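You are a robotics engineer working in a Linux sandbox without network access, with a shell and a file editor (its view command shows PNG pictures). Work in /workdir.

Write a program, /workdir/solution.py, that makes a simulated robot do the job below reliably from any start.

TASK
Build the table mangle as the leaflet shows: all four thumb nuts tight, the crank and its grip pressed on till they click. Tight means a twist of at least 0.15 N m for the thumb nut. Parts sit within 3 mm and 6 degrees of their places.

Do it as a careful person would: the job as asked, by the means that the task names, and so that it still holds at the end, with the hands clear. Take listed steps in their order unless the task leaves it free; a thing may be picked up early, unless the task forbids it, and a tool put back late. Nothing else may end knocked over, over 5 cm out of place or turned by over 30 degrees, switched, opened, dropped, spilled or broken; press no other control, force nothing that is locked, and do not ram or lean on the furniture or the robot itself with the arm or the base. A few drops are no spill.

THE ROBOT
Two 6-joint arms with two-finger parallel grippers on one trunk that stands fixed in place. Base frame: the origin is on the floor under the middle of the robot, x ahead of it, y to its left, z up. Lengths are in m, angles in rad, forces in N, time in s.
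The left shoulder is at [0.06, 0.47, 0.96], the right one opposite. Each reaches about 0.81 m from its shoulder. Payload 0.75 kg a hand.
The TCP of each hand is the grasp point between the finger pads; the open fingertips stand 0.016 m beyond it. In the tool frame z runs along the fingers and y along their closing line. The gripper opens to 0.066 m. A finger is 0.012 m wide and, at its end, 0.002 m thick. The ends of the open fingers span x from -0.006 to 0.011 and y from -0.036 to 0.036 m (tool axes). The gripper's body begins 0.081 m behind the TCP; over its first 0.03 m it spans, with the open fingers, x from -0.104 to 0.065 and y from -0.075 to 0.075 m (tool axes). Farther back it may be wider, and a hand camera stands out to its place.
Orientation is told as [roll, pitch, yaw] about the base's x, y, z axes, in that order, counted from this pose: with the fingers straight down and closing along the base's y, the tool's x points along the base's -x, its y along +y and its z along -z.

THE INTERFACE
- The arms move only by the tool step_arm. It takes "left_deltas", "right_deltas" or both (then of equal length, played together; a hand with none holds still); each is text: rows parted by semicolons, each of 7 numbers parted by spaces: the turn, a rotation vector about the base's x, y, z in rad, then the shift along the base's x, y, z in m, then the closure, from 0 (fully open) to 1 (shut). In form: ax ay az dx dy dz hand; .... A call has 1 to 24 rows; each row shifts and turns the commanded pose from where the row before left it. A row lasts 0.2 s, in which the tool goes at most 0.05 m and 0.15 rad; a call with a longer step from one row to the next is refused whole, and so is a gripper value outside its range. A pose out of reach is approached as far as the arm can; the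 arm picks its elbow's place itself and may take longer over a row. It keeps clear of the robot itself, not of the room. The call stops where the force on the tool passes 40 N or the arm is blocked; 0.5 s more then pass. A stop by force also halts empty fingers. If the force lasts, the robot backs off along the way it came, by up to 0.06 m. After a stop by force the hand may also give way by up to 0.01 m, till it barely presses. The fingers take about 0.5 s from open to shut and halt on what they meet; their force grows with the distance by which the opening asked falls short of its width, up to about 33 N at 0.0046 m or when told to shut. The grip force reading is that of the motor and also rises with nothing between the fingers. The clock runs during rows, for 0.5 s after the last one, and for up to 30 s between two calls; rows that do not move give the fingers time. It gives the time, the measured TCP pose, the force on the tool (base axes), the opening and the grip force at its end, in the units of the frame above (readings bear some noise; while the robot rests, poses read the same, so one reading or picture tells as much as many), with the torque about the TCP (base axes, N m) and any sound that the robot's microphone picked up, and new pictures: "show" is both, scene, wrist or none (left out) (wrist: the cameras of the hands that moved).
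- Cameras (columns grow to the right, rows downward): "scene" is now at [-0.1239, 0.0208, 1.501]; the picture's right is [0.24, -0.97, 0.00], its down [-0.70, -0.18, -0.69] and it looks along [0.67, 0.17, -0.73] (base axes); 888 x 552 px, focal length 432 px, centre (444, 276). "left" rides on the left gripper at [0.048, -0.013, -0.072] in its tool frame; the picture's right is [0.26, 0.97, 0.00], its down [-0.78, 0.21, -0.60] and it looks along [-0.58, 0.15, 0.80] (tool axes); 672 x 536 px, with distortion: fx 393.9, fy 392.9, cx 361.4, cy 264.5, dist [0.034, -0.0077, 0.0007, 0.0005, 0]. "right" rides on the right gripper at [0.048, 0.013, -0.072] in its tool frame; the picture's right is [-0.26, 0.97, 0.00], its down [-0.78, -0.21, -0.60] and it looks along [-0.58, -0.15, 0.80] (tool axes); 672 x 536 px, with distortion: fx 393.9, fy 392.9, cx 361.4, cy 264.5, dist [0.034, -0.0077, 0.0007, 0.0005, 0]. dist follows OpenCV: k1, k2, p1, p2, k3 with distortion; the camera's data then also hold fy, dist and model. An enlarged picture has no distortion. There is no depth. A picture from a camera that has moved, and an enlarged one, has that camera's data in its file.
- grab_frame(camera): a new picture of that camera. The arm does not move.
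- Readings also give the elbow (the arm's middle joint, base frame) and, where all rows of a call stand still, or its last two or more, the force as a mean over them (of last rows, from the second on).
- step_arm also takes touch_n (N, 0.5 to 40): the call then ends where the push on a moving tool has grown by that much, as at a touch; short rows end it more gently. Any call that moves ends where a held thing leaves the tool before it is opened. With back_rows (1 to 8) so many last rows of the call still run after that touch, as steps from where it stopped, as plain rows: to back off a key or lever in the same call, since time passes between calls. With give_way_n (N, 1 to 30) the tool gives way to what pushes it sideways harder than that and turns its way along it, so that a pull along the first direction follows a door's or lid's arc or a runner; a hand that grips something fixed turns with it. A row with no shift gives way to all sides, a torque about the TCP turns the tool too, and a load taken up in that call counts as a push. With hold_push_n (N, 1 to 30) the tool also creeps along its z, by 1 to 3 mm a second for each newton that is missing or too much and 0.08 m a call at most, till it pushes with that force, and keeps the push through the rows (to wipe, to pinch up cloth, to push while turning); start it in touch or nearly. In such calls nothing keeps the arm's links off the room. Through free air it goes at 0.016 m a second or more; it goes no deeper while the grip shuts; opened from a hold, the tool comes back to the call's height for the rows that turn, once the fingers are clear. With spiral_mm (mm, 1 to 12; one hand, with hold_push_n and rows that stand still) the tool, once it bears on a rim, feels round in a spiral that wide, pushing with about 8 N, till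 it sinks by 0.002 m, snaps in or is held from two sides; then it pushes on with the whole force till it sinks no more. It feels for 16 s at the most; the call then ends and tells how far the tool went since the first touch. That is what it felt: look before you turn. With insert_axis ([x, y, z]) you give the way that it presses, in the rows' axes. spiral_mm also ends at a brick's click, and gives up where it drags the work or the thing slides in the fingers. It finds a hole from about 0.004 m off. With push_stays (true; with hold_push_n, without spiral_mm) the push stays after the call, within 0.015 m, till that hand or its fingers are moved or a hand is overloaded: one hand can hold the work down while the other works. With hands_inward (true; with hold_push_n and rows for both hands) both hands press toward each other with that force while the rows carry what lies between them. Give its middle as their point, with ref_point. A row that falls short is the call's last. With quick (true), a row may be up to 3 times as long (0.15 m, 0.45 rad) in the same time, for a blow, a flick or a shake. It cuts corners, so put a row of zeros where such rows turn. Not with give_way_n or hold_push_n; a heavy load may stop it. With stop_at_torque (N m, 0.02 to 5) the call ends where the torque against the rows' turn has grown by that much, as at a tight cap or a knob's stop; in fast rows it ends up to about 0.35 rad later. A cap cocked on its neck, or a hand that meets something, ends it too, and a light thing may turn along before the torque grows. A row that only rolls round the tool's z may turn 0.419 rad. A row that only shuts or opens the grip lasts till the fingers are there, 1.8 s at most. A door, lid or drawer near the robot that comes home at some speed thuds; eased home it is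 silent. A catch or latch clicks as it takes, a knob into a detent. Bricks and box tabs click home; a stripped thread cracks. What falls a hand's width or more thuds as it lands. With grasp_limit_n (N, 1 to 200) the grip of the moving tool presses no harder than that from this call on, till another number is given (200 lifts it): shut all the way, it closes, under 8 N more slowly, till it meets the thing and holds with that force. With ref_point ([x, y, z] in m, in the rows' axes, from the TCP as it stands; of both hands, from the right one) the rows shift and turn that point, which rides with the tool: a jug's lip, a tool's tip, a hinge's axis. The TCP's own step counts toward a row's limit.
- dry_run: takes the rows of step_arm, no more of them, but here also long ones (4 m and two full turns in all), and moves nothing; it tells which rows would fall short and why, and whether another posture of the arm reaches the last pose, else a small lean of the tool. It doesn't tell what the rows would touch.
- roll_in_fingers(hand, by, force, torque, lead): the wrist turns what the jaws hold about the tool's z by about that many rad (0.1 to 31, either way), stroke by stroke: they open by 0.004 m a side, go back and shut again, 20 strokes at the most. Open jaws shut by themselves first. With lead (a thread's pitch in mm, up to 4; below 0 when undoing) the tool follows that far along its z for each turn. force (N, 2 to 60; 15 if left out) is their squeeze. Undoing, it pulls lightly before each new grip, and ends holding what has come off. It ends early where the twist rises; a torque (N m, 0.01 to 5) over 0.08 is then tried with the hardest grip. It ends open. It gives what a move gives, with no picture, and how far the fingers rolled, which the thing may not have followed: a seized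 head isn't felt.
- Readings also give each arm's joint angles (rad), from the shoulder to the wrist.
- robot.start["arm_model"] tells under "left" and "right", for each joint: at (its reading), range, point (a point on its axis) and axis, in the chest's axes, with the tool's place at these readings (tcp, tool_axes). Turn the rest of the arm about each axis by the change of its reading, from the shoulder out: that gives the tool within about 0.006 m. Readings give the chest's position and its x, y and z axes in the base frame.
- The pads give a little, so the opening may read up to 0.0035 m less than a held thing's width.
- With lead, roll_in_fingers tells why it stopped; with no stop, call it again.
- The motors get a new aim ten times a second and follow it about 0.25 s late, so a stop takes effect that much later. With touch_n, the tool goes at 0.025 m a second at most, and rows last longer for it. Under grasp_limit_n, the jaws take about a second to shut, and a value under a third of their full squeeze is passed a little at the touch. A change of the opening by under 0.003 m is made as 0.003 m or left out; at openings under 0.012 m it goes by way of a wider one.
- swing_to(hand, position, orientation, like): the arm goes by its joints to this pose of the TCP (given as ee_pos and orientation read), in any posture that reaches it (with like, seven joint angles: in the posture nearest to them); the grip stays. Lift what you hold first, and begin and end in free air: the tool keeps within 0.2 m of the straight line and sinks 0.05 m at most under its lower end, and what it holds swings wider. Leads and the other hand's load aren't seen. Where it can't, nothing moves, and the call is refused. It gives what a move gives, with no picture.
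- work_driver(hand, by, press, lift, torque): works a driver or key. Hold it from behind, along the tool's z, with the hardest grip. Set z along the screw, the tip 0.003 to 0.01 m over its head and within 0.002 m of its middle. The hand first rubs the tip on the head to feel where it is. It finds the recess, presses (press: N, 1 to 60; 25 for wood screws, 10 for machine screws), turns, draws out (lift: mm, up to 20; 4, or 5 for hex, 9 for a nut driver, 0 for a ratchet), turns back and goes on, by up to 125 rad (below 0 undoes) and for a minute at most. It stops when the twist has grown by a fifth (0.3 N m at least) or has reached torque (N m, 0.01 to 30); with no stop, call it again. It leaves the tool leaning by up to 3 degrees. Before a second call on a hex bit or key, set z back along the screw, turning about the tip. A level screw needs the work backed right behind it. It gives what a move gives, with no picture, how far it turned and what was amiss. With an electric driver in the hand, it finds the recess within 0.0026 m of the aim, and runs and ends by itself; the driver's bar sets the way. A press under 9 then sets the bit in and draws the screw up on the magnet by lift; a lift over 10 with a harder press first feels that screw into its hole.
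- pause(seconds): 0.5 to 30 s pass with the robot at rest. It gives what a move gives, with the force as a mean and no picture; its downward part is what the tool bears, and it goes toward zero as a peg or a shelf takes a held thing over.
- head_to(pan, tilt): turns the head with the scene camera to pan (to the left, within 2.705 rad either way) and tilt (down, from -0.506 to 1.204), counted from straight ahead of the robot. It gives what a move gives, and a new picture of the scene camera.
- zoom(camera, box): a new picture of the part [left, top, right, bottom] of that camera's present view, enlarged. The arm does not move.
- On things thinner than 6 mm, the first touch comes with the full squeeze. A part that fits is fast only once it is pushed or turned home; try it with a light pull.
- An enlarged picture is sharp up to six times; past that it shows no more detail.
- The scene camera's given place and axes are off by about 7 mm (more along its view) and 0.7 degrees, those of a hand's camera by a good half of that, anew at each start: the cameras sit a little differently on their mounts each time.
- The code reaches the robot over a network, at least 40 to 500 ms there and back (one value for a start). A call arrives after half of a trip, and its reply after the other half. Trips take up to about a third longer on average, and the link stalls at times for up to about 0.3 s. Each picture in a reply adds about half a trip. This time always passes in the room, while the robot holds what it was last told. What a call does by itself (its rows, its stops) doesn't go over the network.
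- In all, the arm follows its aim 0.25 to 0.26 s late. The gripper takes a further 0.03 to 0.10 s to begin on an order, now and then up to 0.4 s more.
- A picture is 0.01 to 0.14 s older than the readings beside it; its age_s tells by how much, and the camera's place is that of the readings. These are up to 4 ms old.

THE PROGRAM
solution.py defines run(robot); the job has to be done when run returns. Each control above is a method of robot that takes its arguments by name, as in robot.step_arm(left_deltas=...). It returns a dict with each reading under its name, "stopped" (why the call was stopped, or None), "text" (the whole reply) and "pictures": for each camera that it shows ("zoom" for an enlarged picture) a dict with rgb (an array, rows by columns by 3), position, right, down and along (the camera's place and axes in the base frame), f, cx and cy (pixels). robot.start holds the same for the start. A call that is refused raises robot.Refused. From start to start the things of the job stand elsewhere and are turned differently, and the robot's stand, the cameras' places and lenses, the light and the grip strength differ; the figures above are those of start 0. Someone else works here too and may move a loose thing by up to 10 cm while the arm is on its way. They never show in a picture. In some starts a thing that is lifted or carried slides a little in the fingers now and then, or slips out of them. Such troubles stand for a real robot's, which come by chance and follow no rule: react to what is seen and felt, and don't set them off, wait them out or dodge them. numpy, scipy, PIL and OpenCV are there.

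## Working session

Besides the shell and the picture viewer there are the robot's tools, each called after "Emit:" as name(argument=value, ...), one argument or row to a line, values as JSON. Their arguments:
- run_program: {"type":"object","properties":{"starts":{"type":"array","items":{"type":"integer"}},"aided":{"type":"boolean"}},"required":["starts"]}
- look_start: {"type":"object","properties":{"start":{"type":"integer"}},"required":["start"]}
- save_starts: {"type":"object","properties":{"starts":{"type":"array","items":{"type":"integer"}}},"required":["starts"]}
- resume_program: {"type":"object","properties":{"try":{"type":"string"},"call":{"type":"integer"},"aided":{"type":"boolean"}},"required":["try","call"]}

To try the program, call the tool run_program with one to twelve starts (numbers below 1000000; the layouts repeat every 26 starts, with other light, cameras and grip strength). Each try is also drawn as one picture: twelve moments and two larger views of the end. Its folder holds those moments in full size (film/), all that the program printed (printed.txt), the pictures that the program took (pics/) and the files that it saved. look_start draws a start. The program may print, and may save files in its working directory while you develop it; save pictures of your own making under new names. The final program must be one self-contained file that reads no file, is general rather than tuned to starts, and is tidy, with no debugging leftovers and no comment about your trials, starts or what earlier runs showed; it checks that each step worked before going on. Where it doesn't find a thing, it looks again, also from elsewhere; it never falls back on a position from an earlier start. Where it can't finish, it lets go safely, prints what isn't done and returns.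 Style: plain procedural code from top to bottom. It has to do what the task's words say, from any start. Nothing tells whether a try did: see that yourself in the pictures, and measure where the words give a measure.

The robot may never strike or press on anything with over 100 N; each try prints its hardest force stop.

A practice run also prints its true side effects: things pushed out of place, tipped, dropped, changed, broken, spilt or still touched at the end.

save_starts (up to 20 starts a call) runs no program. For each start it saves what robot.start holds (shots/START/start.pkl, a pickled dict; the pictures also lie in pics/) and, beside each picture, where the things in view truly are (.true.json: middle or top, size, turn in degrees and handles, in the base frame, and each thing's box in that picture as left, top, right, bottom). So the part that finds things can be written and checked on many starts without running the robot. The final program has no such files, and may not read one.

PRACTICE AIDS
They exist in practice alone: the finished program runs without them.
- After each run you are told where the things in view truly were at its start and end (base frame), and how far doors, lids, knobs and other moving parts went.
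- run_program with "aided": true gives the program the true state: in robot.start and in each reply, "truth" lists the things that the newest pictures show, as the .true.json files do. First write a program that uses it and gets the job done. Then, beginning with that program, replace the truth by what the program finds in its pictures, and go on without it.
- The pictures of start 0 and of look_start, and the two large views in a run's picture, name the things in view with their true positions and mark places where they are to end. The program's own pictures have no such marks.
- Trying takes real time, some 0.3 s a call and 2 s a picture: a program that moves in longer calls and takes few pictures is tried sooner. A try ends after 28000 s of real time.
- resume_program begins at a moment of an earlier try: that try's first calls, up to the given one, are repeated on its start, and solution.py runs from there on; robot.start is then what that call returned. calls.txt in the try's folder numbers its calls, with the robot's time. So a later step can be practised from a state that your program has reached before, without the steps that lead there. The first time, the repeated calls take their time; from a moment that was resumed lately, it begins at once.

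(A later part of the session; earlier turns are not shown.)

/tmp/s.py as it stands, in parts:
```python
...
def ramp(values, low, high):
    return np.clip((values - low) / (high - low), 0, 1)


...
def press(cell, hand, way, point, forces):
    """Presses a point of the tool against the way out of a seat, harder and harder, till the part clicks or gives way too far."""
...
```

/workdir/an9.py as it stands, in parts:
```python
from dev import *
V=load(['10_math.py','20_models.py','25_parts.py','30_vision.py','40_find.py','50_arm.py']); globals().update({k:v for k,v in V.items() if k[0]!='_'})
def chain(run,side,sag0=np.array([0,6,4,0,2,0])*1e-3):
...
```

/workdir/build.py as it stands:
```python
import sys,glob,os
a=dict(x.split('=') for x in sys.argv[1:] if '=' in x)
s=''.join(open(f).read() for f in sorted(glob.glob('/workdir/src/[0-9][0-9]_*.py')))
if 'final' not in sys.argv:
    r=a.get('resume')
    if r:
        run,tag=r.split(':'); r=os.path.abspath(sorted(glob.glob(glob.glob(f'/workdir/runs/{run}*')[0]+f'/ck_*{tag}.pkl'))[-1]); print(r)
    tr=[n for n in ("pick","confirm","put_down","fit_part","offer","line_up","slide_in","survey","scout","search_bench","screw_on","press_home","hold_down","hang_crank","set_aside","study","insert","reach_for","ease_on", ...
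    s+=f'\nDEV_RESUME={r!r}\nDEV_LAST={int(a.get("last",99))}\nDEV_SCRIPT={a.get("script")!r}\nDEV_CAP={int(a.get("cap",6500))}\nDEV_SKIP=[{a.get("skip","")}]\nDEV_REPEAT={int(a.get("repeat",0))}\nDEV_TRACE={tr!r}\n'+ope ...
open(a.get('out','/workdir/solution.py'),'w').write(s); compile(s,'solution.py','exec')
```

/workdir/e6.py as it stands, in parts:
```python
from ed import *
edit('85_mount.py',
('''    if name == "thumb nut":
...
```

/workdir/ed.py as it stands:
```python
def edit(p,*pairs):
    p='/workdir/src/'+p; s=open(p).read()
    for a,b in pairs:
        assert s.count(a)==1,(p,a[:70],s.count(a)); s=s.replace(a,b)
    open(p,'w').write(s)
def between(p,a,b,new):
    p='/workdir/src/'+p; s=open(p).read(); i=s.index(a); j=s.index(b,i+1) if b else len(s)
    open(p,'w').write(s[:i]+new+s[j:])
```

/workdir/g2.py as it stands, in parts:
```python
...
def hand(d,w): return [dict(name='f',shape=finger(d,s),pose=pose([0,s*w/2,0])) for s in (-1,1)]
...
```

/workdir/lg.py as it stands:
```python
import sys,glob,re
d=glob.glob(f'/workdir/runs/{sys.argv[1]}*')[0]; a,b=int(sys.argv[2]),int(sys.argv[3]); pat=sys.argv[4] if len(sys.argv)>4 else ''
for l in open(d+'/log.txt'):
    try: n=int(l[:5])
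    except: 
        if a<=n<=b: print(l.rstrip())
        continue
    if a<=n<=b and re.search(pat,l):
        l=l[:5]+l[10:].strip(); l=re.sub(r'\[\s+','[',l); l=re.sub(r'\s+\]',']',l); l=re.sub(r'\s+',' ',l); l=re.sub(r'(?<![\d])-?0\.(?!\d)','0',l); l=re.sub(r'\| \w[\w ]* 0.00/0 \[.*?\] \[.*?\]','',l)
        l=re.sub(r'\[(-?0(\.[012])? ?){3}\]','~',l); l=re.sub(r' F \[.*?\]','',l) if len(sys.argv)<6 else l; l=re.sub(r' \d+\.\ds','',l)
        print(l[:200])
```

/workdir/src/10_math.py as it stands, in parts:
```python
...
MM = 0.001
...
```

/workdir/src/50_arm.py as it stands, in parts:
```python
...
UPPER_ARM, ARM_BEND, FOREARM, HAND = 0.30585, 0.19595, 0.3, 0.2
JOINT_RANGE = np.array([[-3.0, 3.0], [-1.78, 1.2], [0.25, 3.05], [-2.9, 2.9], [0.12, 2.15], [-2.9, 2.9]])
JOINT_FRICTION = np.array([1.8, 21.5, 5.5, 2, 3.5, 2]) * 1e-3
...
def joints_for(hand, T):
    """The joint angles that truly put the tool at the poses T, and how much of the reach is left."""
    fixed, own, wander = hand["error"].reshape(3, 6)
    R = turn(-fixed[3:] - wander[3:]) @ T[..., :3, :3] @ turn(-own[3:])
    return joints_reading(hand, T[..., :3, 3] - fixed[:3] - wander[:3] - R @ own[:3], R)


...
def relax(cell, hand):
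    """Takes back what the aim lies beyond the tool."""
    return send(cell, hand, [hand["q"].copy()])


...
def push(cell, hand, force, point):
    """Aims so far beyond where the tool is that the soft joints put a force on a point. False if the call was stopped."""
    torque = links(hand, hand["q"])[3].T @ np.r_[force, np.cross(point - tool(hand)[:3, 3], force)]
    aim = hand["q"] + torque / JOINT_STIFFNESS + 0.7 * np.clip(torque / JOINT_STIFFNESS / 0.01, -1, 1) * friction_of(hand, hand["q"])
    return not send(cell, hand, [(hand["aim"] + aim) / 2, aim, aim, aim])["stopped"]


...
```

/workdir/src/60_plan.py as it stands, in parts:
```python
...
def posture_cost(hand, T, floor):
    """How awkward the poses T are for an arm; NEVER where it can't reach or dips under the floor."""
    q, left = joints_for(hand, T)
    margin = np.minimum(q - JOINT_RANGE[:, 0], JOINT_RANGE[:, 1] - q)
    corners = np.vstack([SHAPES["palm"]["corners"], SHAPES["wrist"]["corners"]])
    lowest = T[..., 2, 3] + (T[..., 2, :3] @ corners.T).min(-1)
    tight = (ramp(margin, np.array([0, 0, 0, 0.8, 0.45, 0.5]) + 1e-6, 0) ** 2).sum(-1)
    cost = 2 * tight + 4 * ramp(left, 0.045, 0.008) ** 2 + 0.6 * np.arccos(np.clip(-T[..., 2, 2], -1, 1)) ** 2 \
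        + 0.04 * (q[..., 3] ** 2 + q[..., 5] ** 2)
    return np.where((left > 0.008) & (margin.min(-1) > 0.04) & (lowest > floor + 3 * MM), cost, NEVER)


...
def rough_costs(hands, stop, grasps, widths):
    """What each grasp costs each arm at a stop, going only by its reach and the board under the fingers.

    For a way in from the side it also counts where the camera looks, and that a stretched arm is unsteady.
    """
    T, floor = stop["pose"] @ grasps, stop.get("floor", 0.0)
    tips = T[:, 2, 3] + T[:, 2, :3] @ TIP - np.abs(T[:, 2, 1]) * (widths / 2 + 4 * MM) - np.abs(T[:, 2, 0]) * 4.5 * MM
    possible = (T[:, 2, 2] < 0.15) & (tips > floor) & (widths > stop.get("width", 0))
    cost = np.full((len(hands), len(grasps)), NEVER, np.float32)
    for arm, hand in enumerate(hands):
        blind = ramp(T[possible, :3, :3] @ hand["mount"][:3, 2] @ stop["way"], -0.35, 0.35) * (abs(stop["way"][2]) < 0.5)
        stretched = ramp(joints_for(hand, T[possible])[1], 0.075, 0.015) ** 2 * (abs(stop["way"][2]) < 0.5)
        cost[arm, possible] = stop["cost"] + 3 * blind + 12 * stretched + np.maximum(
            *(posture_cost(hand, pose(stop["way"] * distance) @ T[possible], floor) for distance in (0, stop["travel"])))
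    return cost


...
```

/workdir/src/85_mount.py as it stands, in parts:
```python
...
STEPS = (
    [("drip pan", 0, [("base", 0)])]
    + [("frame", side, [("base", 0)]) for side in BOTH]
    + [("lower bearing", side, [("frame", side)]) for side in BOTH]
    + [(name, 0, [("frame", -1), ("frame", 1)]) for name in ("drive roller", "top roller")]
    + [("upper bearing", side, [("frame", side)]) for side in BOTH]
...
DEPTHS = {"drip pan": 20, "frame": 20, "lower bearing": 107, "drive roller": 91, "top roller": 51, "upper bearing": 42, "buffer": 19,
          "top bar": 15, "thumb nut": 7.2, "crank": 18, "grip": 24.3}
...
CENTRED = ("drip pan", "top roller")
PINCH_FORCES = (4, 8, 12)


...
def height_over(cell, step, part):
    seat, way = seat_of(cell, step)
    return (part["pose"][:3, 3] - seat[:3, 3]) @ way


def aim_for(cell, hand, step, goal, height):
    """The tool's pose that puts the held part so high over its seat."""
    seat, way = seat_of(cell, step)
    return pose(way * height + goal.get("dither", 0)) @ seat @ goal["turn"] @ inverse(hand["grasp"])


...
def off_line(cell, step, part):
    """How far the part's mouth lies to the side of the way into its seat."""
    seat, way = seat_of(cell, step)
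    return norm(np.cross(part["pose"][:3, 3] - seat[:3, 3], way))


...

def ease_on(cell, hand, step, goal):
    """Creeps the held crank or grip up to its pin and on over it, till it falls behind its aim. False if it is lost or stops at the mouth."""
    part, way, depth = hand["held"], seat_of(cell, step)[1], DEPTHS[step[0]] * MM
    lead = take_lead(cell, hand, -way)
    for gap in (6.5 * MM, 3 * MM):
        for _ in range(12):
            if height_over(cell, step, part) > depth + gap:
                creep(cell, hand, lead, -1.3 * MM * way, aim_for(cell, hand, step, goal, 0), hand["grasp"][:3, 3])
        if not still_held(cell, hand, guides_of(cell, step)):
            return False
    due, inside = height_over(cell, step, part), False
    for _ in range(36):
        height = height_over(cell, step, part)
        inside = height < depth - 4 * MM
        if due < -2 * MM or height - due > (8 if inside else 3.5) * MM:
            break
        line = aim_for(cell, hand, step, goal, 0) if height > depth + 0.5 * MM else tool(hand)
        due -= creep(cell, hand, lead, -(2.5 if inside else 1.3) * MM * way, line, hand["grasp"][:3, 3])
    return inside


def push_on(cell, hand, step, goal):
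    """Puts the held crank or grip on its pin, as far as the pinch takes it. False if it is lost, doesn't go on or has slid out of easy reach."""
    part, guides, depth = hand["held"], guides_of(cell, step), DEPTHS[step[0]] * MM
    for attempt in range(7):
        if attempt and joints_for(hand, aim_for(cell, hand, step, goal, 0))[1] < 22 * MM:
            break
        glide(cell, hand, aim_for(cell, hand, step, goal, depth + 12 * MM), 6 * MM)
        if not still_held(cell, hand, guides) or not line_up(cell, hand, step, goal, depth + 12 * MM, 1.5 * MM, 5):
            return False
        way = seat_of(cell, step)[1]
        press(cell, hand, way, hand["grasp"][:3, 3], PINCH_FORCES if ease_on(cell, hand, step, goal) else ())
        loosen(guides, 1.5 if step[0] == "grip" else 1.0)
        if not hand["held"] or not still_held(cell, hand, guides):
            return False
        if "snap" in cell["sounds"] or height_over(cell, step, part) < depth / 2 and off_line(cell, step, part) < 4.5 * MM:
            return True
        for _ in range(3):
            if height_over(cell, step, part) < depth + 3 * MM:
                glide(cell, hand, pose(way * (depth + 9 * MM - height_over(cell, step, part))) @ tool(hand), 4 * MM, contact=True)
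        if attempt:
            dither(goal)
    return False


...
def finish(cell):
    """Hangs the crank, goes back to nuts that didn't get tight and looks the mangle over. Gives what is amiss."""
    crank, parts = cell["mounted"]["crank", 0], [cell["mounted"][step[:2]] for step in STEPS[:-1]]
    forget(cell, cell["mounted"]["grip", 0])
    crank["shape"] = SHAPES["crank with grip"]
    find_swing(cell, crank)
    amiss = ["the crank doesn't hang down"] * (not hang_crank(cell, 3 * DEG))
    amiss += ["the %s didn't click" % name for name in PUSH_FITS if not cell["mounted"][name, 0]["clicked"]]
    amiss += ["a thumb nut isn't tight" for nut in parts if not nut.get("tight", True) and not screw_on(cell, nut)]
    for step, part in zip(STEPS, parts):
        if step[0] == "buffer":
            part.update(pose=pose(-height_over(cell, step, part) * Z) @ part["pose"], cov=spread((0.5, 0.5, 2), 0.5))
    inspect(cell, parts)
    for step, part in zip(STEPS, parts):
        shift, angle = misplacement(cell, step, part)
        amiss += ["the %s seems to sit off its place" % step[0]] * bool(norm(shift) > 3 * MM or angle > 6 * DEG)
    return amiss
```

```bash
cd /workdir && python - <<'E'
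from ed import *
edit('85_mount.py',
('''        inside = height < depth - 4 * MM
        if due < -2 * MM or height - due > (8 if inside else 3.5) * MM:
            break
''','''        inside = inside or caught(cell, step, part, 4 * MM)
        if due < -2 * MM or height - due > (8 if inside else 3.5) * MM or not inside and height < depth - 4 * MM:
            break
'''),
('''def ease_on(cell, hand, step, goal):''','''def caught(cell, step, part, reach):
    """Whether the crank or grip is in line with its pin, and at least so far over it."""
    return height_over(cell, step, part) < DEPTHS[step[0]] * MM - reach and off_line(cell, step, part) < 2.7 * MM


def ease_on(cell, hand, step, goal):'''),
('''    """Puts the held crank or grip on its pin, as far as the pinch takes it. False if it is lost, doesn't go on or has slid out of easy reach."""
''','''    """Puts the held crank or grip on its pin, as far as the pinch takes it. One that sticks in its mouth again gets a firmer push.

    False if it is lost, doesn't go on, or has slid so in the fingers that the arm or the wrist is nearly straight.
    """
'''),
('''        if attempt and joints_for(hand, aim_for(cell, hand, step, goal, 0))[1] < 22 * MM:
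            break
''','''        q, left = joints_for(hand, aim_for(cell, hand, step, goal, 0))
        if attempt and (left < 22 * MM or q[4] < 0.2):
            break
'''),
('''        press(cell, hand, way, hand["grasp"][:3, 3], PINCH_FORCES if ease_on(cell, hand, step, goal) else ())
''','''        if ease_on(cell, hand, step, goal):
            press(cell, hand, way, hand["grasp"][:3, 3], PINCH_FORCES)
        elif hand["held"] and attempt and caught(cell, step, part, (2 - 0.5 * attempt) * MM):
            press(cell, hand, way, hand["grasp"][:3, 3], THROAT_FORCES)
        else:
            relax(cell, hand)
'''),
('''PINCH_FORCES = (4, 8, 12)
''','''# In N: the pushes that take the crank or grip on over its pin, and those that first take it through a tight mouth.
PINCH_FORCES = (4, 8, 12)
THROAT_FORCES = (4, 7, 9, 11, 12, 12)
'''),
('for step in STEPS[:-1]]','for step in STEPS[:-2]]'),
)
edit('50_arm.py',('[0.12, 2.15]','[0.02, 2.15]'))
edit('60_plan.py',
('''    margin = np.minimum(q - JOINT_RANGE[:, 0], JOINT_RANGE[:, 1] - q)
''','''    margin = np.minimum(q - JOINT_RANGE[:, 0] - [0, 0, 0, 0, 0.1, 0], JOINT_RANGE[:, 1] - q)
'''),
('''    For a way in from the side it also counts where the camera looks, and that a stretched arm is unsteady.
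''','''    At a seat it also counts that a stretched arm is unsteady, and for a way in from the side where the camera looks.
'''),
('''        blind = ramp(T[possible, :3, :3] @ hand["mount"][:3, 2] @ stop["way"], -0.35, 0.35) * (abs(stop["way"][2]) < 0.5)
        stretched = ramp(joints_for(hand, T[possible])[1], 0.075, 0.015) ** 2 * (abs(stop["way"][2]) < 0.5)
        cost[arm, possible] = stop["cost"] + 3 * blind + 12 * stretched + np.maximum(
''','''        blind = ramp(T[possible, :3, :3] @ hand["mount"][:3, 2] @ stop["way"], -0.35, 0.35) * sideways
        stretched = ramp(joints_for(hand, T[possible])[1], *((0.075, 0.015) if sideways else (0.035, 0.008))) ** 2 * ("turn" in stop)
        cost[arm, possible] = stop["cost"] + 3 * blind + 12 * stretched + np.maximum(
'''),
('''    T, floor = stop["pose"] @ grasps, stop.get("floor", 0.0)
''','''    T, floor, sideways = stop["pose"] @ grasps, stop.get("floor", 0.0), abs(stop["way"][2]) < 0.5
'''))
E
grep -n "JOINT_RANGE" src/[0-9]*.py | cut -c1-140; grep -n "def ramp" -A3 src/10_math.py; cat w21.py | cut -c1-220
```

```text
src/50_arm.py:7:JOINT_RANGE = np.array([[-3.0, 3.0], [-1.78, 1.2], [0.25, 3.05], [-2.9, 2.9], [0.02, 2.15], [-2.9, 2.9]])
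src/50_arm.py:86:    return q if left > MM and np.all((q > JOINT_RANGE[:, 0]) & (q < JOINT_RANGE[:, 1])) else None
src/60_plan.py:30:    margin = np.minimum(q - JOINT_RANGE[:, 0] - [0, 0, 0, 0, 0.1, 0], JOINT_RANGE[:, 1] - q)
from dv import *
from w4 import DXY
import copy
S=pickle.load(open('scenes.pkl','rb'))
d,c0=ck('029_start105','s00'); 
S[1]=[(t['name'],t['pose'],t['leaning']) for t in c0['cell']['things'][3:]]
S[24]=S[12]
def make(s):
    d,c=ck('029_start105','s00'); cell=c['cell']; B=np.array([.4576+DXY[s][0],.15+DXY[s][1],.75]); cell['origin']=B; cell['chest']=np.array([0,0,.96])
    for h in cell['hands'].values():
        h['shoulder']=np.array([.06,-.47*h['sign'],.96])-B+(h['shoulder']+c0['cell']['origin']-[.06,-.47*h['sign'],.96])*[0,0,1]; h['error']=np.zeros(18); h['q']=PARKED[h['side']].copy(); h['read']=links(h,h['q'])[2]; h[
    th=[thing_at(n,np.eye(4)) for n in('board','holders','base')]; cell['mounted']={('base',0):th[2]}
    cell['things']=th+[thing_at(n,P,leaning=l,cov=RESTING) for n,P,l in S[s]]
    return cell
if __name__=='__main__':
  last=int(os.environ.get('LAST',18)); only=os.environ.get('ONLY')
  for s in [int(a) for a in sys.argv[1:]] or sorted(S):
    cell=make(s); out=[]; t0=time.time()
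    for i,step in enumerate(STEPS[:last]):
        parts=loose_parts(cell,step[0]); part=None; txt=''; t=time.time()
        if not parts: out.append('%d:MISSING'%i); part=thing_at(step[0],np.eye(4)); cell['things'].append(part)
        elif only and str(i) not in only.split(','): part=parts[0]
        else:
          for rep in range(4):
            routes=[(r,p) for p in ([part] if part else parts) for r in [V['plan'].__closure__[2].cell_contents(cell,p,goals_of(cell,step)) if 0 else plan(cell,p,goals_of(cell,step))] if r]
            if not routes: txt+='NONE'; part=part or parts[0]; break
            r,part=min(routes,key=lambda o:o[0]['cost']+o[1]['leaning'])
            if rep==0: txt+='%.0f'%r['cost']
            txt+=r['hand']['side'][0]
            if 'turn' in r['stop']: break
            part['pose']=r['stop']['pose']; part['leaning']=False
          out.append('%d:%s%s'%(i,txt,'(%.0fs)'%(time.time()-t) if time.time()-t>6 else ''))
        part.update(pose=seat_of(cell,step)[0],mounted=True); cell['mounted'][step[:2]]=part
    print(s,' '.join(out),'%.0fs'%(time.time()-t0),flush=True)
```

```bash
cd /workdir && python build.py cap=20000 >/dev/null && python chk.py | grep -v "unused local\|undefined top"; (timeout 200 python w21.py 0 20 22 > /tmp/a.txt 2>&1 &) ; timeout 200 python w21.py 24 23 10 > /tmp/b.txt 2>&1; sleep 5; cat /tmp/a.txt /tmp/b.txt; rm -rf ov lk log.txt
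```

```text
unused []
2669 lines
0 0:8rl 1:3l 2:0l 3:7l 4:2l 5:0l 6:0l 7:2l 8:1l 9:4l 10:6rl 11:4l 12:1l 13:1l 14:3r 15:6rl 16:23rr 17:6r 9s
20 0:1r 1:1l 2:0l 3:3l 4:4l 5:0l 6:0l 7:1l 8:0l 9:1r 10:6rl 11:0l 12:1l 13:1l 14:1r 15:6rl 16:12lr(8s) 17:4r 12s
24 0:7rl 1:3l 2:0l 3:13ll 4:12ll 5:0l 6:1l 7:10ll 8:1l 9:15rrl 10:7rl 11:8l 12:2r 13:1l 14:1r 15:6rl 16:16rr 17:2r 11s
23 0:2r 1:2l 2:0l 3:4l 4:2l 5:0l 6:0l 7:2l 8:1l 9:1r 10:6rl 11:1l 12:1l 13:1l 14:1r 15:16rrl 16:11rr 17:1r 11s
10 0:1r 1:1l 2:0l 3:3l 4:2l 5:0l 6:0l 7:1l 8:1l 9:1l 10:6rl 11:0l 12:1l 13:0l 14:1l 15:6rl 16:8r 17:1r 7s
```

```bash
cd /workdir && python build.py cap=9000 && python -c "import ast;ast.parse(open('solution.py').read())" && sed -n 86,112p src/devtail.py | cut -c1-200
```

```text
wrap("inspect", lambda cell, parts: [p["pose"] for p in parts], lambda r, c, t, cell, parts: [dlog("inspect", p["name"], "%.2f" % p["score"], mm(middle_of(p) - carry(T, p["shape"]["middle"])), "at", m
def _swing(r, c, t, cell, crank):
    dlog("swing %.1f -> %.1f %.2f %.1fs" % (c, swing_of(crank) / DEG, crank["score"], t), "hub", mm(crank["pose"][:3, 3]), "base", pstr(cell["mounted"]["base", 0]["pose"]))
    draw(DEV["head"], cell["things"], screens_of(cell), "ov/%04d.jpg" % DEV["calls"])
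wrap("find_swing", lambda cell, crank: swing_of(crank) / DEG, _swing)
wrap("mangle_view", None, lambda r, c, t, *a: DEV.update(head=r))
wrap("rub", None, lambda r, c, t, cell, hand, step, *a: dlog("rub", mm((inverse(seat_of(cell, step)[0]) @ hand["held"]["pose"])[:3, 3])))
def _creep(r, c, t, cell, hand, *a):
    step = STEPS[DEV["index"]]; p = hand["held"]["pose"]; S = seat_of(cell, step)[0]
    dlog("creep %.1f" % (r * 1000), mm(p[:3, 3] - S[:3, 3]), np.round(np.cross(S[:3, 1], p[:3, 1]) / DEG, 1), np.round(hand["wrench"][:3]))
wrap("creep", None, _creep)
_push_on = push_on
def push_on(cell, hand, step, goal):
    global creep
    inner, depth, part = creep, DEPTHS[step[0]] * MM, hand["held"]
    creep = lambda *a: inner(*a) + (height_over(cell, step, part) < depth - 7 * MM)
    for k in range(DEV_REPEAT):
        glide(cell, hand, aim_for(cell, hand, step, goal, depth + 12 * MM), 6 * MM)
        if not still_held(cell, hand, guides_of(cell, step)) or not line_up(cell, hand, step, goal, depth + 12 * MM, 1.5 * MM, 5): break
        ok = ease_on(cell, hand, step, goal); relax(cell, hand); loosen(guides_of(cell, step))
        if not hand["held"] or not still_held(cell, hand, guides_of(cell, step)): break
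        dlog("TRIAL", step[0], ok, mm(part["pose"][:3, 3] - seat_of(cell, step)[0][:3, 3]))
        for _ in range(3):
            if height_over(cell, step, part) < depth + 3 * MM: glide(cell, hand, pose(seat_of(cell, step)[1] * (depth + 9 * MM - height_over(cell, step, part))) @ tool(hand), 4 * MM, contact=True)
    creep = inner
    return bool(hand["held"]) and _push_on(cell, hand, step, goal)
def run(robot):
```

Emit:
run_program(
  starts=[317,322,323,333],
)

```text
start 317: the program ran to its end; ended at 2123 s after 1224 calls; force stops 0; side effects: none; picture: runs/040_start317/film.png
truly, at the start (base frame, m): drip pan middle [0.518, -0.025, 0.76], turned -90.0 degrees; side frame middle [0.513, 0.455, 0.829], turned -90.0 degrees; lower bearing middle [0.346, 0.475, 0.761], turned 118.0 degrees; upper bearing middle [0.406, 0.525, 0.766], turned -152.0 degrees; rubber buffer middle [0.427, -0.008, 0.759], turned 30.0 degrees; side frame middle [0.513, 0.53, 0.829], turned -90.0 degrees; lower bearing middle [0.59, 0.479, 0.757], turned 81.0 degrees; upper bearing middle [0.338, 0.526, 0.766], turned -180.0 degrees; rubber buffer middle [0.413, -0.082, 0.759], turned -27.0 degrees; drive roller middle [0.317, 0.19, 0.774], turned 0.0 degrees; top roller middle [0.387, 0.2, 0.774], turned 0.0 degrees; top bar middle [0.428, 0.38, 0.763], turned 0.0 degrees; thumb nut middle [0.419, 0.039, 0.757], turned -41.0 degrees; thumb nut middle [0.362, -0.008, 0.757], turned -40.0 degrees; thumb nut middle [0.286, 0.025, 0.757], turned 103.0 degrees; thumb nut middle [0.315, -0.052, 0.757], turned 6.0 degrees
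truly, at the end (base frame, m): drip pan middle [0.509, 0.2, 0.776], turned -90.0 degrees; side frame middle [0.508, 0.105, 0.845], turned -90.0 degrees; lower bearing middle [0.508, 0.106, 0.813], turned 90.0 degrees; upper bearing middle [0.508, 0.105, 0.882], turned -90.0 degrees; rubber buffer middle [0.509, 0.105, 0.898], turned 90.0 degrees; side frame middle [0.509, 0.295, 0.845], turned -90.0 degrees; lower bearing middle [0.509, 0.296, 0.813], turned 90.0 degrees; upper bearing middle [0.509, 0.296, 0.882], turned 90.0 degrees; rubber buffer middle [0.509, 0.296, 0.898], turned 90.0 degrees; drive roller middle [0.509, 0.193, 0.826], turned 0.0 degrees; top roller middle [0.508, 0.202, 0.866], turned 0.0 degrees; top bar middle [0.509, 0.201, 0.922], turned -90.0 degrees; thumb nut middle [0.485, 0.295, 0.924], turned -69.0 degrees; thumb nut middle [0.532, 0.105, 0.924], turned -38.0 degrees; thumb nut middle [0.533, 0.295, 0.924], turned 137.0 degrees; thumb nut middle [0.484, 0.105, 0.924], turned 18.0 degrees
AMISS []

start 322: the program ran to its end; ended at 3822 s after 2541 calls; force stops 10, the hardest at 40 N; side effects: none; picture: runs/040_start322/film.png
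truly, at the start (base frame, m): drip pan middle [0.468, -0.125, 0.76], turned -90.0 degrees; side frame middle [0.463, 0.355, 0.829], turned -90.0 degrees; lower bearing middle [0.358, 0.355, 0.761], turned -90.0 degrees; upper bearing middle [0.252, 0.381, 0.766], turned 175.0 degrees; rubber buffer middle [0.365, -0.199, 0.759], turned 149.0 degrees; side frame middle [0.463, 0.43, 0.829], turned -90.0 degrees; upper bearing middle [0.324, 0.431, 0.766], turned 154.0 degrees; rubber buffer middle [0.333, -0.117, 0.759], turned 169.0 degrees; drive roller middle [0.267, 0.091, 0.774], turned 0.0 degrees; top roller middle [0.337, 0.1, 0.774], turned 0.0 degrees; top bar middle [0.378, 0.28, 0.763], turned 0.0 degrees; thumb nut middle [0.387, -0.058, 0.757], turned -70.0 degrees; thumb nut middle [0.341, -0.07, 0.757], turned -89.0 degrees; thumb nut middle [0.299, -0.192, 0.757], turned 20.0 degrees; thumb nut middle [0.275, -0.11, 0.757], turned 10.0 degrees; crank middle [0.399, -0.246, 0.759], turned -16.0 degrees
truly, at the end (base frame, m): drip pan middle [0.459, 0.099, 0.776], turned -90.0 degrees; side frame middle [0.459, 0.196, 0.845], turned -90.0 degrees; lower bearing middle [0.459, 0.007, 0.813], turned 90.0 degrees; upper bearing middle [0.46, 0.197, 0.883], turned -90.0 degrees; rubber buffer middle [0.459, 0.008, 0.899], turned -90.0 degrees; side frame middle [0.459, 0.007, 0.845], turned 90.0 degrees; lower bearing middle [0.46, 0.197, 0.813], turned -90.0 degrees; upper bearing middle [0.459, 0.007, 0.883], turned -90.0 degrees; rubber buffer middle [0.46, 0.196, 0.899], turned -90.0 degrees; drive roller middle [0.459, 0.094, 0.826], turned 0.0 degrees; top roller middle [0.46, 0.103, 0.866], turned 0.0 degrees; top bar middle [0.459, 0.102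, 0.922], turned -90.0 degrees; thumb nut middle [0.435, 0.007, 0.924], turned -123.0 degrees; thumb nut middle [0.483, 0.196, 0.924], turned -68.0 degrees; thumb nut middle [0.435, 0.196, 0.924], turned -8.0 degrees; thumb nut middle [0.483, 0.007, 0.924], turned 49.0 degrees
AMISS ['the drip pan seems to sit off its place']

start 323: the program ran to its end; ended at 2331 s after 1260 calls; force stops 0; side effects: none; picture: runs/040_start323/film.png
truly, at the start (base frame, m): drip pan middle [0.468, -0.025, 0.76], turned -90.0 degrees; side frame middle [0.463, 0.455, 0.829], turned -90.0 degrees; lower bearing middle [0.325, 0.502, 0.761], turned 19.0 degrees; upper bearing middle [0.376, 0.463, 0.766], turned -24.0 degrees; rubber buffer middle [0.374, 0.053, 0.759], turned 75.0 degrees; side frame middle [0.463, 0.53, 0.829], turned -90.0 degrees; lower bearing middle [0.241, 0.391, 0.761], turned 174.0 degrees; upper bearing middle [0.386, 0.519, 0.766], turned 75.0 degrees; rubber buffer middle [0.235, -0.024, 0.759], turned 121.0 degrees; drive roller middle [0.267, 0.19, 0.774], turned 0.0 degrees; top roller middle [0.337, 0.2, 0.774], turned 0.0 degrees; top bar middle [0.378, 0.38, 0.763], turned 0.0 degrees; thumb nut middle [0.348, -0.011, 0.757], turned -104.0 degrees; thumb nut middle [0.347, -0.065, 0.757], turned -28.0 degrees; thumb nut middle [0.26, -0.181, 0.75], turned -163.0 degrees; thumb nut middle [0.294, -0.008, 0.757], turned 110.0 degrees
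truly, at the end (base frame, m): drip pan middle [0.459, 0.201, 0.776], turned -90.0 degrees; side frame middle [0.459, 0.106, 0.845], turned -90.0 degrees; lower bearing middle [0.459, 0.106, 0.813], turned -90.0 degrees; upper bearing middle [0.459, 0.106, 0.882], turned -90.0 degrees; rubber buffer middle [0.459, 0.296, 0.898], turned 90.0 degrees; side frame middle [0.459, 0.296, 0.845], turned -90.0 degrees; lower bearing middle [0.459, 0.297, 0.813], turned 90.0 degrees; upper bearing middle [0.459, 0.296, 0.882], turned 90.0 degrees; rubber buffer middle [0.458, 0.106, 0.898], turned -90.0 degrees; drive roller middle [0.458, 0.194, 0.826], turned 0.0 degrees; top roller middle [0.46, 0.202, 0.866], turned 0.0 degrees; top bar middle [0.458, 0.201, 0.922], turned -90.0 degrees; thumb nut middle [0.483, 0.106, 0.924], turned -93.0 degrees; thumb nut middle [0.435, 0.106, 0.924], turned -40.0 degrees; thumb nut middle [0.435, 0.296, 0.924], turned -141.0 degrees; thumb nut middle [0.483, 0.296, 0.924], turned 149.0 degrees
AMISS []

start 333: the program ran to its end; ended at 2448 s after 1233 calls; force stops 1, the hardest at 40 N; side effects: none; picture: runs/040_start333/film.png
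truly, at the start (base frame, m): drip pan middle [0.468, 0.025, 0.76], turned -90.0 degrees; side frame middle [0.463, 0.505, 0.829], turned -90.0 degrees; lower bearing middle [0.543, 0.509, 0.757], turned -104.0 degrees; rubber buffer middle [0.363, 0.07, 0.759], turned -90.0 degrees; side frame middle [0.463, 0.58, 0.829], turned -90.0 degrees; lower bearing middle [0.322, 0.519, 0.761], turned 166.0 degrees; upper bearing middle [0.265, 0.588, 0.766], turned 83.0 degrees; rubber buffer middle [0.239, -0.019, 0.759], turned 14.0 degrees; drive roller middle [0.267, 0.24, 0.774], turned 0.0 degrees; top roller middle [0.337, 0.25, 0.774], turned 0.0 degrees; top bar middle [0.378, 0.43, 0.763], turned 0.0 degrees; thumb nut middle [0.33, 0.047, 0.757], turned 1.0 degrees; thumb nut middle [0.32, -0.104, 0.757], turned 161.0 degrees; thumb nut middle [0.34, 0.001, 0.757], turned -148.0 degrees; thumb nut middle [0.254, 0.054, 0.757], turned -4.0 degrees; crank middle [0.451, -0.1, 0.759], turned -79.0 degrees
truly, at the end (base frame, m): drip pan middle [0.459, 0.251, 0.776], turned -90.0 degrees; side frame middle [0.459, 0.156, 0.845], turned -90.0 degrees; lower bearing middle [0.46, 0.346, 0.813], turned -90.0 degrees; upper bearing middle [0.459, 0.346, 0.882], turned 90.0 degrees; rubber buffer middle [0.459, 0.156, 0.898], turned -90.0 degrees; side frame middle [0.459, 0.346, 0.845], turned -90.0 degrees; lower bearing middle [0.459, 0.156, 0.813], turned 90.0 degrees; upper bearing middle [0.458, 0.156, 0.882], turned 90.0 degrees; rubber buffer middle [0.459, 0.345, 0.898], turned -90.0 degrees; drive roller middle [0.46, 0.243, 0.826], turned 0.0 degrees; top roller middle [0.458, 0.252, 0.866], turned 0.0 degrees; top bar middle [0.459, 0.251, 0.922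], turned -90.0 degrees; thumb nut middle [0.483, 0.345, 0.924], turned 38.0 degrees; thumb nut middle [0.435, 0.346, 0.924], turned -147.0 degrees; thumb nut middle [0.483, 0.156, 0.924], turned -148.0 degrees; thumb nut middle [0.435, 0.156, 0.924], turned -28.0 degrees
AMISS []
```

```bash
cd /workdir && for r in 040_start317 040_start322 040_start323 040_start333; do echo $r; grep "=== STEP\|END" runs/$r/log.txt | awk '{printf "%s:%s/%s ", $5, $1, $(NF-2)} END {print ""}'; grep "STOPPED" runs/$r/log.txt | cut -c1-100 | sed 's/  */ /g'; done; python lg.py 040_start322 0 2541 "seated|inspect|=== STEP 1[678]" | cut -c1-130
```

```text
040_start317
0:23/142 1:86/289 2:125/392 3:154/462 4:194/566 5:237/672 6:297/800 7:353/931 8:393/1034 9:435/1123 10:492/1305 11:589/1549 12:635/1667 13:729/2088 14:835/2533 15:924/2940 16:1013/3396 17:1141/3803 18:1216/STEP 4020:1224/4020 
040_start322
0:24/146 1:134/430 2:180/555 3:221/663 4:263/769 5:309/893 6:362/1035 7:431/1203 8:463/1292 9:494/1373 10:561/1634 11:624/1899 12:681/2064 13:802/2724 14:896/3182 15:1004/3743 16:1137/4432 17:1309/4916 18:2534/STEP 7297:2541/7297 
1499 2680 STOPPED step_arm stopped in row 3 (right hand): the force on the tool passed its li
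1507 2690 STOPPED step_arm stopped in row 3 (right hand): the force on the tool passed its li
1512 2697 STOPPED step_arm stopped in row 3 (right hand): the force on the tool passed its li
1834 3029 STOPPED step_arm stopped in row 1 (right hand): the force on the tool passed its lim
2195 3429 STOPPED step_arm stopped in row 3 (right hand): the force on the tool passed its li
2224 3456 STOPPED step_arm stopped in row 1 (right hand): the force on the tool passed its lim
2258 3489 STOPPED step_arm stopped in row 3 (right hand): the force on the tool passed its li
2273 3508 STOPPED step_arm stopped in row 3 (right hand): the force on the tool passed its li
2287 3523 STOPPED step_arm stopped in row 1 (right hand): the force on the tool passed its lim
2321 3552 STOPPED step_arm stopped in row 1 (right hand): the force on the tool passed its lim
040_start323
0:24/151 1:86/299 2:126/410 3:158/487 4:191/577 5:249/695 6:310/854 7:361/987 8:398/1084 9:449/1215 10:511/1414 11:569/1597 12:644/1788 13:746/2269 14:840/2752 15:933/3201 16:1064/3831 17:1165/4200 18:1252/STEP 4483:1260/4483 
040_start333
0:24/152 1:91/318 2:121/406 3:155/500 4:205/637 5:249/750 6:316/924 7:377/1082 8:415/1179 9:464/1358 10:503/1489 11:589/1757 12:638/1882 13:738/2330 14:822/2777 15:914/3214 16:1008/3711 17:1157/4280 18:1225/STEP 4516:1233/4516 
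 462 790 STOPPED step_arm stopped in row 6 (left hand): the force on the tool passed its limit a
 134 inspect drip pan 0.83 ~ at [-0.6 -1.8 25.2]
 134 seated True [-0.7 -1.8 15.4] [0.1 0.3 0] seat [0 0.1 16.2] ~
 180 seated True [-0.4 -94.7 17.2] ~ seat [-0.4 -95.1 16.2] ~
 221 seated True [-0.3 94.7 16.3] ~ seat [-0.4 95.1 16.2] ~
 263 seated True [-0.5 -94.5 52.5] ~ seat [-0.3 -94.5 52.9] ~
 309 seated True [0 95.3 52.8] [-0.3 0.1 -0.2] seat [-0.1 94.8 52.2] [-0.3 -0.1 -0.1]
 362 inspect drive roller 0.81 ~ at [-0.8 -9.7 76.2]
 362 seated True [-0.9 0.3 76.2] [0 0.3 0.2] seat [-1.1 0.3 76.1] ~
 431 inspect top roller 0.86 ~ at [-0.6 0.4 116.1]
 431 seated True [-0.6 0.4 116.1] ~ seat [-1.1 0.3 116.1] ~
 463 seated True [-1.7 -94.8 118.6] [0.3 -0.9 -0.1] seat [-1.1 -94.7 118.2] [0.1 -0.3 0]
 494 seated True [-1.4 95.5 117.7] [0.1 -0.5 0] seat [-0.7 95.1 117.2] ~
 561 seated True [-1.2 -93.6 146.2] [-0.6 -0.7 -0.1] seat [-1.2 -94. 141.5] [-0.6 -0.4 -0.1]
 624 seated True [-1.5 95. 144.1] [-0.2 -0.9 0.3] seat [-1. 95.4 141.3] [-0.3 -0.5 -0.1]
 681 inspect top bar 0.75 ~ at [-0.1 -0.7 172.5]
 681 seated True [0 -0.8 159.6] [-0.1 -0.3 0] seat [-0.9 -0.1 159.2] ~
 716 seated True [23.4 -95.1 173.8] [0.1 -0.4 0.2] seat [23.2 -94.9 168.] [0.2 -0.4 0.2]
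 840 seated True [23. 94.6 174.5] ~ seat [22.9 94.7 168.1] ~
 929 seated True [-24.6 -95.4 173.8] ~ seat [-24.8 -95.2 167.6] [0.1 -0.3 0]
1083 seated True [-24.6 94.5 174.4] [0.2 0 -0.4] seat [-24.3 94.5 168.2] [0.3 0.1 -0.4]
1137 === STEP 16 ('crank', 0) real 4432 cpu 309
1309 seated True [0.7 -112.3 76.7] [0 2.9 0] seat [0.8 -113.3 76.9] ~
1309 === STEP 17 ('grip', 0) real 4916 cpu 383
2534 seated True [1.8 -134. 25.3] [0.3 0 0.3] seat [1.5 -133.4 26.2] ~
2534 === STEP 18 finish
2541 inspect drip pan 0.77 ~ at [-1.2 -2.1 26.1]
2541 inspect frame 0.77 ~ at [0.9 -93.4 94.6]
2541 inspect frame 0.73 [-0.2 0.5 -0.1] at [0 95.1 96.]
2541 inspect lower bearing 0.75 ~ at [-0.6 -93.5 65.3]
2541 inspect lower bearing 0.28 ~ at [0.6 94.7 64.2]
2541 inspect drive roller 0.78 [0 -0.1 -0.3] at [0.7 -7.3 75.8]
2541 inspect top roller 0.83 [0.2 -0.1 -0.3] at [1.1 2.5 115.9]
2541 inspect upper bearing 0.71 ~ at [0.6 -93.4 133.1]
2541 inspect upper bearing 0.43 [-0.2 0.1 0.4] at [-0.8 95. 134.5]
2541 inspect buffer 0.78 [0.1 0.3 1.2] at [-0.5 -92.9 149.5]
2541 inspect buffer 0.00 ~ at [-1.9 94.5 149.8]
2541 inspect top bar 0.69 [0.4 -0.3 -0.6] at [-0.4 1.4 172.9]
2541 inspect thumb nut 0.72 [0.1 0.6 0.1] at [23.7 -94. 175.2]
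2541 inspect thumb nut 0.80 [-0.5 0.5 0.6] at [23.1 94.7 175.9]
2541 inspect thumb nut 0.74 ~ at [-24.3 -93.8 175.5]
2541 inspect thumb nut 0.83 [0.2 0.8 0.1] at [-23.7 95.4 174.9]
```

```bash
cd /workdir && python lg.py 040_start322 1309 2541 "STOP|plan|seated|===|insert =|ease_on =|push_on|pick =|swing|stance|hang_|snap|press_home|SET_ASIDE|SEARCH|STUDY|put_down|push 12" | cut -c1-135 | head -150
```

```text
1309 swing 0.8 -> 2.9 0.54 hub [0.7 -112.3 76.7] base ~ ~
1309 seated True [0.7 -112.3 76.7] [0 2.9 0] seat [0.8 -113.3 76.9] ~
1309 === STEP 17 ('grip', 0) real 4916 cpu 383
1309 hang_crank = True
1309 plan grip [-138.5 -233.6 10.9] [-0.1 0.1 3.4] right cost 0.7 n1 w22 z@pick [0 2. -10.] z@stop [7. 2. -7.] goal
1322 pick = True
1322 plan grip [-146.7 -232.1 57.5] [1.1 1.2 5.6] right cost 0.6 n1 w22 z@pick [0 2. -10.] z@stop [7. 2. -7.] goal
1357 ease_on = False
1393 ease_on = True
1424 ease_on = False
1463 ease_on = True
1490 ease_on = False
1499 STOPPED step_arm stopped in row 3 (right hand): the force on the tool passed its limit at 40 N (the readings are from after the st
1507 STOPPED step_arm stopped in row 3 (right hand): the force on the tool passed its limit at 40 N (the readings are from after the st
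1512 STOPPED step_arm stopped in row 3 (right hand): the force on the tool passed its limit at 40 N (the readings are from after the st
1542 ease_on = False
1593 ease_on = True
1600 push_on = False
1600 insert = False
1600 plan grip [-17.1 -170. 39.5] [6.2 -47.8 3.7] right cost 1.5 n1 w22 z@pick [8. 1. -6.] z@stop [7. 0 -7.] goal
1639 ease_on = True
1681 ease_on = False
1716 ease_on = False
1754 ease_on = True
1786 ease_on = False
1834 STOPPED step_arm stopped in row 1 (right hand): the force on the tool passed its limit at 40 N (the readings are from after the st
1861 ease_on = False
1914 ease_on = True
1921 push_on = False
1921 insert = False
1921 plan grip [-10.2 -163.5 37.7] [3.6 -47.4 5.1] right cost 6.6 n2 w22 z@pick [8. 0 -6.] z@stop [1. -1. -10.] [-155. -134.8 11.]
1931 plan grip [-154.4 -134.5 11.] ~ right cost 0.6 n1 w22 z@pick [0 2. -10.] z@stop [7. 2. -7.] goal
1947 pick = True
1947 plan grip [-158.3 -133.5 53.7] [-0.9 0.8 1.] right cost 0.6 n1 w22 z@pick [0 2. -10.] z@stop [7. 2. -7.] goal
1991 ease_on = True
2051 ease_on = True
2098 ease_on = True
2124 ease_on = False
2168 ease_on = True
2195 STOPPED step_arm stopped in row 3 (right hand): the force on the tool passed its limit at 40 N (the readings are from after the st
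2224 STOPPED step_arm stopped in row 1 (right hand): the force on the tool passed its limit at 40 N (the readings are from after the st
2247 ease_on = False
2258 STOPPED step_arm stopped in row 3 (right hand): the force on the tool passed its limit at 40 N (the readings are from after the st
2273 STOPPED step_arm stopped in row 3 (right hand): the force on the tool passed its limit at 40 N (the readings are from after the st
2287 STOPPED step_arm stopped in row 1 (right hand): the force on the tool passed its limit at 40 N (the readings are from after the st
2321 STOPPED step_arm stopped in row 1 (right hand): the force on the tool passed its limit at 40 N (the readings are from after the st
2334 ease_on = False
2337 push_on = False
2337 insert = False
2337 SET_ASIDE
2348 plan grip [-156.8 -134.3 10.1] [-1. 0 -1.2] right cost 0.7 n1 w22 z@pick [0 2. -10.] z@stop [7. 2. -7.] goal
2348 STUDY
2355 plan grip [-158.1 -135.3 10.9] [-0.6 0 -1.3] right cost 0.6 n1 w22 z@pick [0 2. -10.] z@stop [7. 2. -7.] goal
2370 pick = True
2370 plan grip [-161. -134.3 56.2] [-0.5 0.1 0.2] right cost 0.6 n1 w22 z@pick [0 2. -10.] z@stop [7. 2. -7.] goal
2411 ease_on = True
2452 ease_on = True
2498 ease_on = True
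2501 push 12 [-10.1 -150.6 36.1] [-3. -17. -6.]
2504 push_on = True
2504 insert = True
2510 stance ('right', array([-1., 8., -5.]), array([-2., -6., -8.]))
2532 TEXT step_arm heard: snap
2532 push 22 [7. -185. 36.1] [-11. -30. 1.] snap
2534 press_home = True
2534 seated True [1.8 -134. 25.3] [0.3 0 0.3] seat [1.5 -133.4 26.2] ~
2534 === STEP 18 finish
2538 swing -0.8 -> 0.0 0.66 hub [0.5 -111. 76.2] base [1.3 0.6 0] ~
2538 hang_crank = True
```

```bash
cd /workdir && python lg.py 040_start322 1325 1420 "" F | cut -c1-150 | head -100; grep -n '"base"\|"drip pan"' -A3 src/20_models.py | cut -c1-260
```

```text
1325 look r [-7.7 23.3 -6.6] [0.7 0.9 2.1] | held 0.49/135 ~ [0.3 0 0] | crank 0.40/125 ~ [-0.1 0.3 0]
1325 PUSH_ON
1326 move r 3 by [10.3 -10.8 8.7] miss [1.2 1.1 1.] F [1.9, 3.9, -2.7]
1328 look r [-3.1 6.6 2.8] [-0.2 1.4 -0.9] | held 0.48/135 ~ ~ | crank 0.34/116 ~ ~
1328 LINE_UP
1330 settle [1.7 -2. -3.8 0.1 -0.4 0.5] -> 0.6 in 2
1332 look r [-1.2 0.9 1.1] ~ | held 0.50/135 ~ ~ | crank 0.27/152 ~ ~
1334 settle [1.4 0 -1.1 0.2 -0.5 -0.1] -> 1.2 in 2
1336 look r [-2.5 3.3 0.7] [-0.2 -0.2 -0.4] | held 0.48/136 ~ ~ | crank 0.32/141 ~ ~
1339 settle [2. -0.2 -0.9 0 -0.7 0.3] -> 1.1 in 3
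1341 look r [-0.3 0.1 0.4] ~ | held 0.48/133 ~ [-0.3 0 0] | crank 0.24/149 ~ ~
1341 line_up = True
1341 EASE_ON
1343 creep 1.1 [-0.3 -36.8 0.6] [-0.3 0 0.5] [-5. -8. 6.]
1344 creep 1.3 [0 -35.6 0] [-0.2 0 0.4] [-6. -11. 6.]
1345 creep 1.3 [0.2 -35.3 -0.4] [-0.5 0 0.3] [-7. -9. 7.]
1346 creep 1.3 [0.4 -34.6 0.1] [-0.5 0 0.3] [-7. -10. 6.]
1347 creep 1.3 [-0.6 -33.1 0.5] [-0.8 0 0.2] [-6. -9. 6.]
1348 creep 1.3 [-0.4 -31. 0.3] [-0.6 0 0.2] [-6. -10. 6.]
1349 creep 1.3 [-0.5 -30.4 -0.7] [-0.6 0 0.2] [-6. -9. 7.]
1351 look r [-0.7 0.4 -0.5] [0.2 0.3 0] | held 0.50/146 ~ ~ | crank 0.32/138 ~ ~
1352 creep 0.7 [-0.4 -29. -0.2] ~ [-7. -10. 6.]
1353 creep 1.3 [0.7 -27.9 0.2] ~ [-7. -10. 6.]
1354 creep 1.3 [1.3 -27.5 0.4] ~ [-6. -11. 5.]
1355 creep 1.0 [0.3 -25.6 -0.2] [-0.4 0 0.1] [-6. -11. 6.]
1357 look r [3.5 6.5 -2.2] [0 0.2 0.4] | held 0.48/134 ~ ~ | crank 0.33/128 ~ ~
1357 ease_on = False
1360 look r [0.5 0.8 -0.3] [0.1 0 0.3] | held 0.48/133 ~ ~ | crank 0.35/126 ~ ~
1361 move r 4 by [0 -14.9 0] miss [0.4 -1.3 -1.6] F [-1.2, -2.9, -3.3] C
1362 move r 2 by [-5.2 0.5 3.5] miss [0.9 -1.5 -1.7] F [1.9, 2.7, -4.6]
1364 look r [-1. 0.5 0.1] [0.3 0.3 0.1] | held 0.49/134 ~ ~ | crank 0.28/172 ~ ~
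1364 LINE_UP
1364 line_up = True
1364 EASE_ON
1366 creep 1.0 [-0.5 -36.5 -0.8] [0.3 0 0.1] [-4. -9. 5.]
1367 creep 1.3 [0.6 -34.8 0.8] [0.4 0 0.1] [-7. -10. 6.]
1368 creep 1.2 [0.7 -33.7 0.9] [0.4 0 0.2] [-8. -9. 7.]
1369 creep 1.0 [-0.1 -32.2 0.2] [0.3 0 0.3] [-6. -11. 7.]
1370 creep 1.2 [-0.1 -31.2 0.2] [0.3 0 0.3] [-6. -11. 6.]
1371 creep 1.2 [0.8 -30.7 -0.1] [0.2 0 0.3] [-7. -11. 6.]
1373 look r [0 0.2 -0.4] ~ | held 0.49/147 ~ ~ | crank 0.33/141 ~ ~
1374 creep 1.3 [0.2 -29.5 -0.3] [0.3 0 0.2] [-5. -8. 5.]
1375 creep 1.2 [0 -28.5 0.1] [0.3 0 0.2] [-6. -9. 6.]
1376 creep 1.2 [0.6 -27.4 1.2] [0.3 0 0.1] [-6. -10. 6.]
1377 creep 0.9 [0 -26.7 -0.2] ~ [-7. -11. 7.]
1379 look r [2.1 2.4 -0.7] [0 0.5 0.4] | held 0.47/147 ~ ~ | crank 0.34/132 ~ ~
1380 creep 1.3 [1.6 -23.2 -0.6] [0.4 0 0.4] [-5. -10. 6.]
1381 creep 1.3 [2.1 -21.7 0.2] [0.7 0 0.8] [-4. -6. 6.]
1382 creep 1.3 [1.8 -21.3 -0.9] [0.7 0 0.7] [-6. -10. 7.]
1383 creep 1.3 [2.5 -20.7 -0.4] [0.7 0 0.7] [-6. -11. 6.]
1384 creep 1.3 [2. -18.8 -0.3] [0.7 0 0.8] [-6. -12. 6.]
1385 creep 2.4 [1.8 -16. -1.1] [0.8 0 0.8] [-7. -11. 5.]
1386 creep 2.4 [1.9 -13.4 0] [1.1 0 0.7] [-2. -5. 5.]
1387 creep 2.4 [1.4 -12.2 -0.8] [1. 0 1.2] [-5. -8. 8.]
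1388 creep 2.4 [1.9 -10.7 -1.3] [1. 0 1.1] [-6. -11. 5.]
1389 creep 2.4 [2.4 -7.8 -1.2] [1.1 0 1.] [-5. -10. 6.]
1390 creep 2.4 [2.7 -6.1 -0.9] [1.3 0 1.1] [-6. -11. 6.]
1391 creep 2.4 [2.3 -4.2 -1.3] [1.4 0 1.] [-6. -11. 6.]
1392 creep 2.4 [2.6 -2. -0.1] [1.6 0 1.3] [-5. -8. 7.]
1393 creep 2.4 [2.3 0 -0.6] [1.7 0 1.3] [-6. -11. 6.]
1393 ease_on = True
1394 push 4 [-12.7 -148.2 36.4] [-1. -2. -4.]
1395 push 8 [-16.4 -136.6 41.3] [-3. -4. -5.]
1396 push 13 [-24.5 -117.7 47.8] [-1. 0 -4.]
1398 look right LOST
1399 move r 18 by [0.2 -71.3 -0.5] miss [-0.4 1.4 -0.8] F [-1.4, -0.6, -2.6] C
1400 move r 3 by [11.8 3.9 -11.4] miss [-0.3 2.1 0.8] F [1.6, 3.4, -1.2]
1402 look r [-1.3 0.6 2.4] [0.2 -0.8 -0.1] | held 0.79/153 [0.1 -1. 0] [-0.4 0.4 0.7] | crank 0.31/163 [0.8 0 0] [0 -1.8 0.2]
1402 LINE_UP
1404 settle [1.5 0.5 -4.9 -0.3 0.3 0.6] -> 1.2 in 2
1406 look r [-12.8 5.3 0.2] [0.3 1. 0.3] | held 0.79/152 ~ ~ | crank 0.38/122 ~ [-0.3 0.1 -0.1]
1408 settle [13.2 -1. 0.2 -0.7 -1.1 -0.9] -> 0.8 in 2
1410 look r [-0.4 0.7 -0.1] [0.2 0 0.4] | held 0.75/152 ~ [-0.3 -0.1 0.2] | crank 0.31/152 ~ ~
1410 line_up = True
1410 EASE_ON
1412 creep 1.1 [-0.7 -35.2 0.5] [0.4 0 0.8] [-5. -8. 6.]
1413 creep 1.2 [-0.7 -34.4 -0.9] [0.3 0 0.7] [-6. -10. 7.]
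1414 creep 1.2 [-0.4 -34. -0.7] [0.2 0 0.7] [-6. -11. 7.]
1415 creep 1.2 [1.3 -32.3 -0.2] ~ [-6. -11. 7.]
1416 creep 1.0 [1.2 -32.1 -0.1] ~ [-6. -12. 8.]
1417 creep 1.0 [0.9 -29.3 0.7] [0.5 0 0.3] [0 -4. 4.]
1419 look r [5.3 5.5 -2.9] [0.6 0.6 1.] | held 0.76/152 ~ ~ | crank 0.32/152 ~ ~
56:    "base": shape(
57-        [block(span(59.8), span(112.3), (3.5, 16.2), top=1.5, corner=1.6)]
58-        + [block(span(41.6), span(13.5, s * 95), (16.2, 36), top=1.3) for s in BOTH]
59-        + [block(span(2, s * 53.3), span(49.7), (16.2, 22), top=1) for s in BOTH],
--
61:    "drip pan": pan(),
62-    "frame": shape([block(span(36), span(8), (0, 36))] + [frame_leg(s) for s in BOTH]
63-                   + [rod(3, (143, 158), at=(s * 24, 0, 0), bevels=(0, 0.9)) for s in BOTH], spacing=1.0),
64-    "lower bearing": shape(
```

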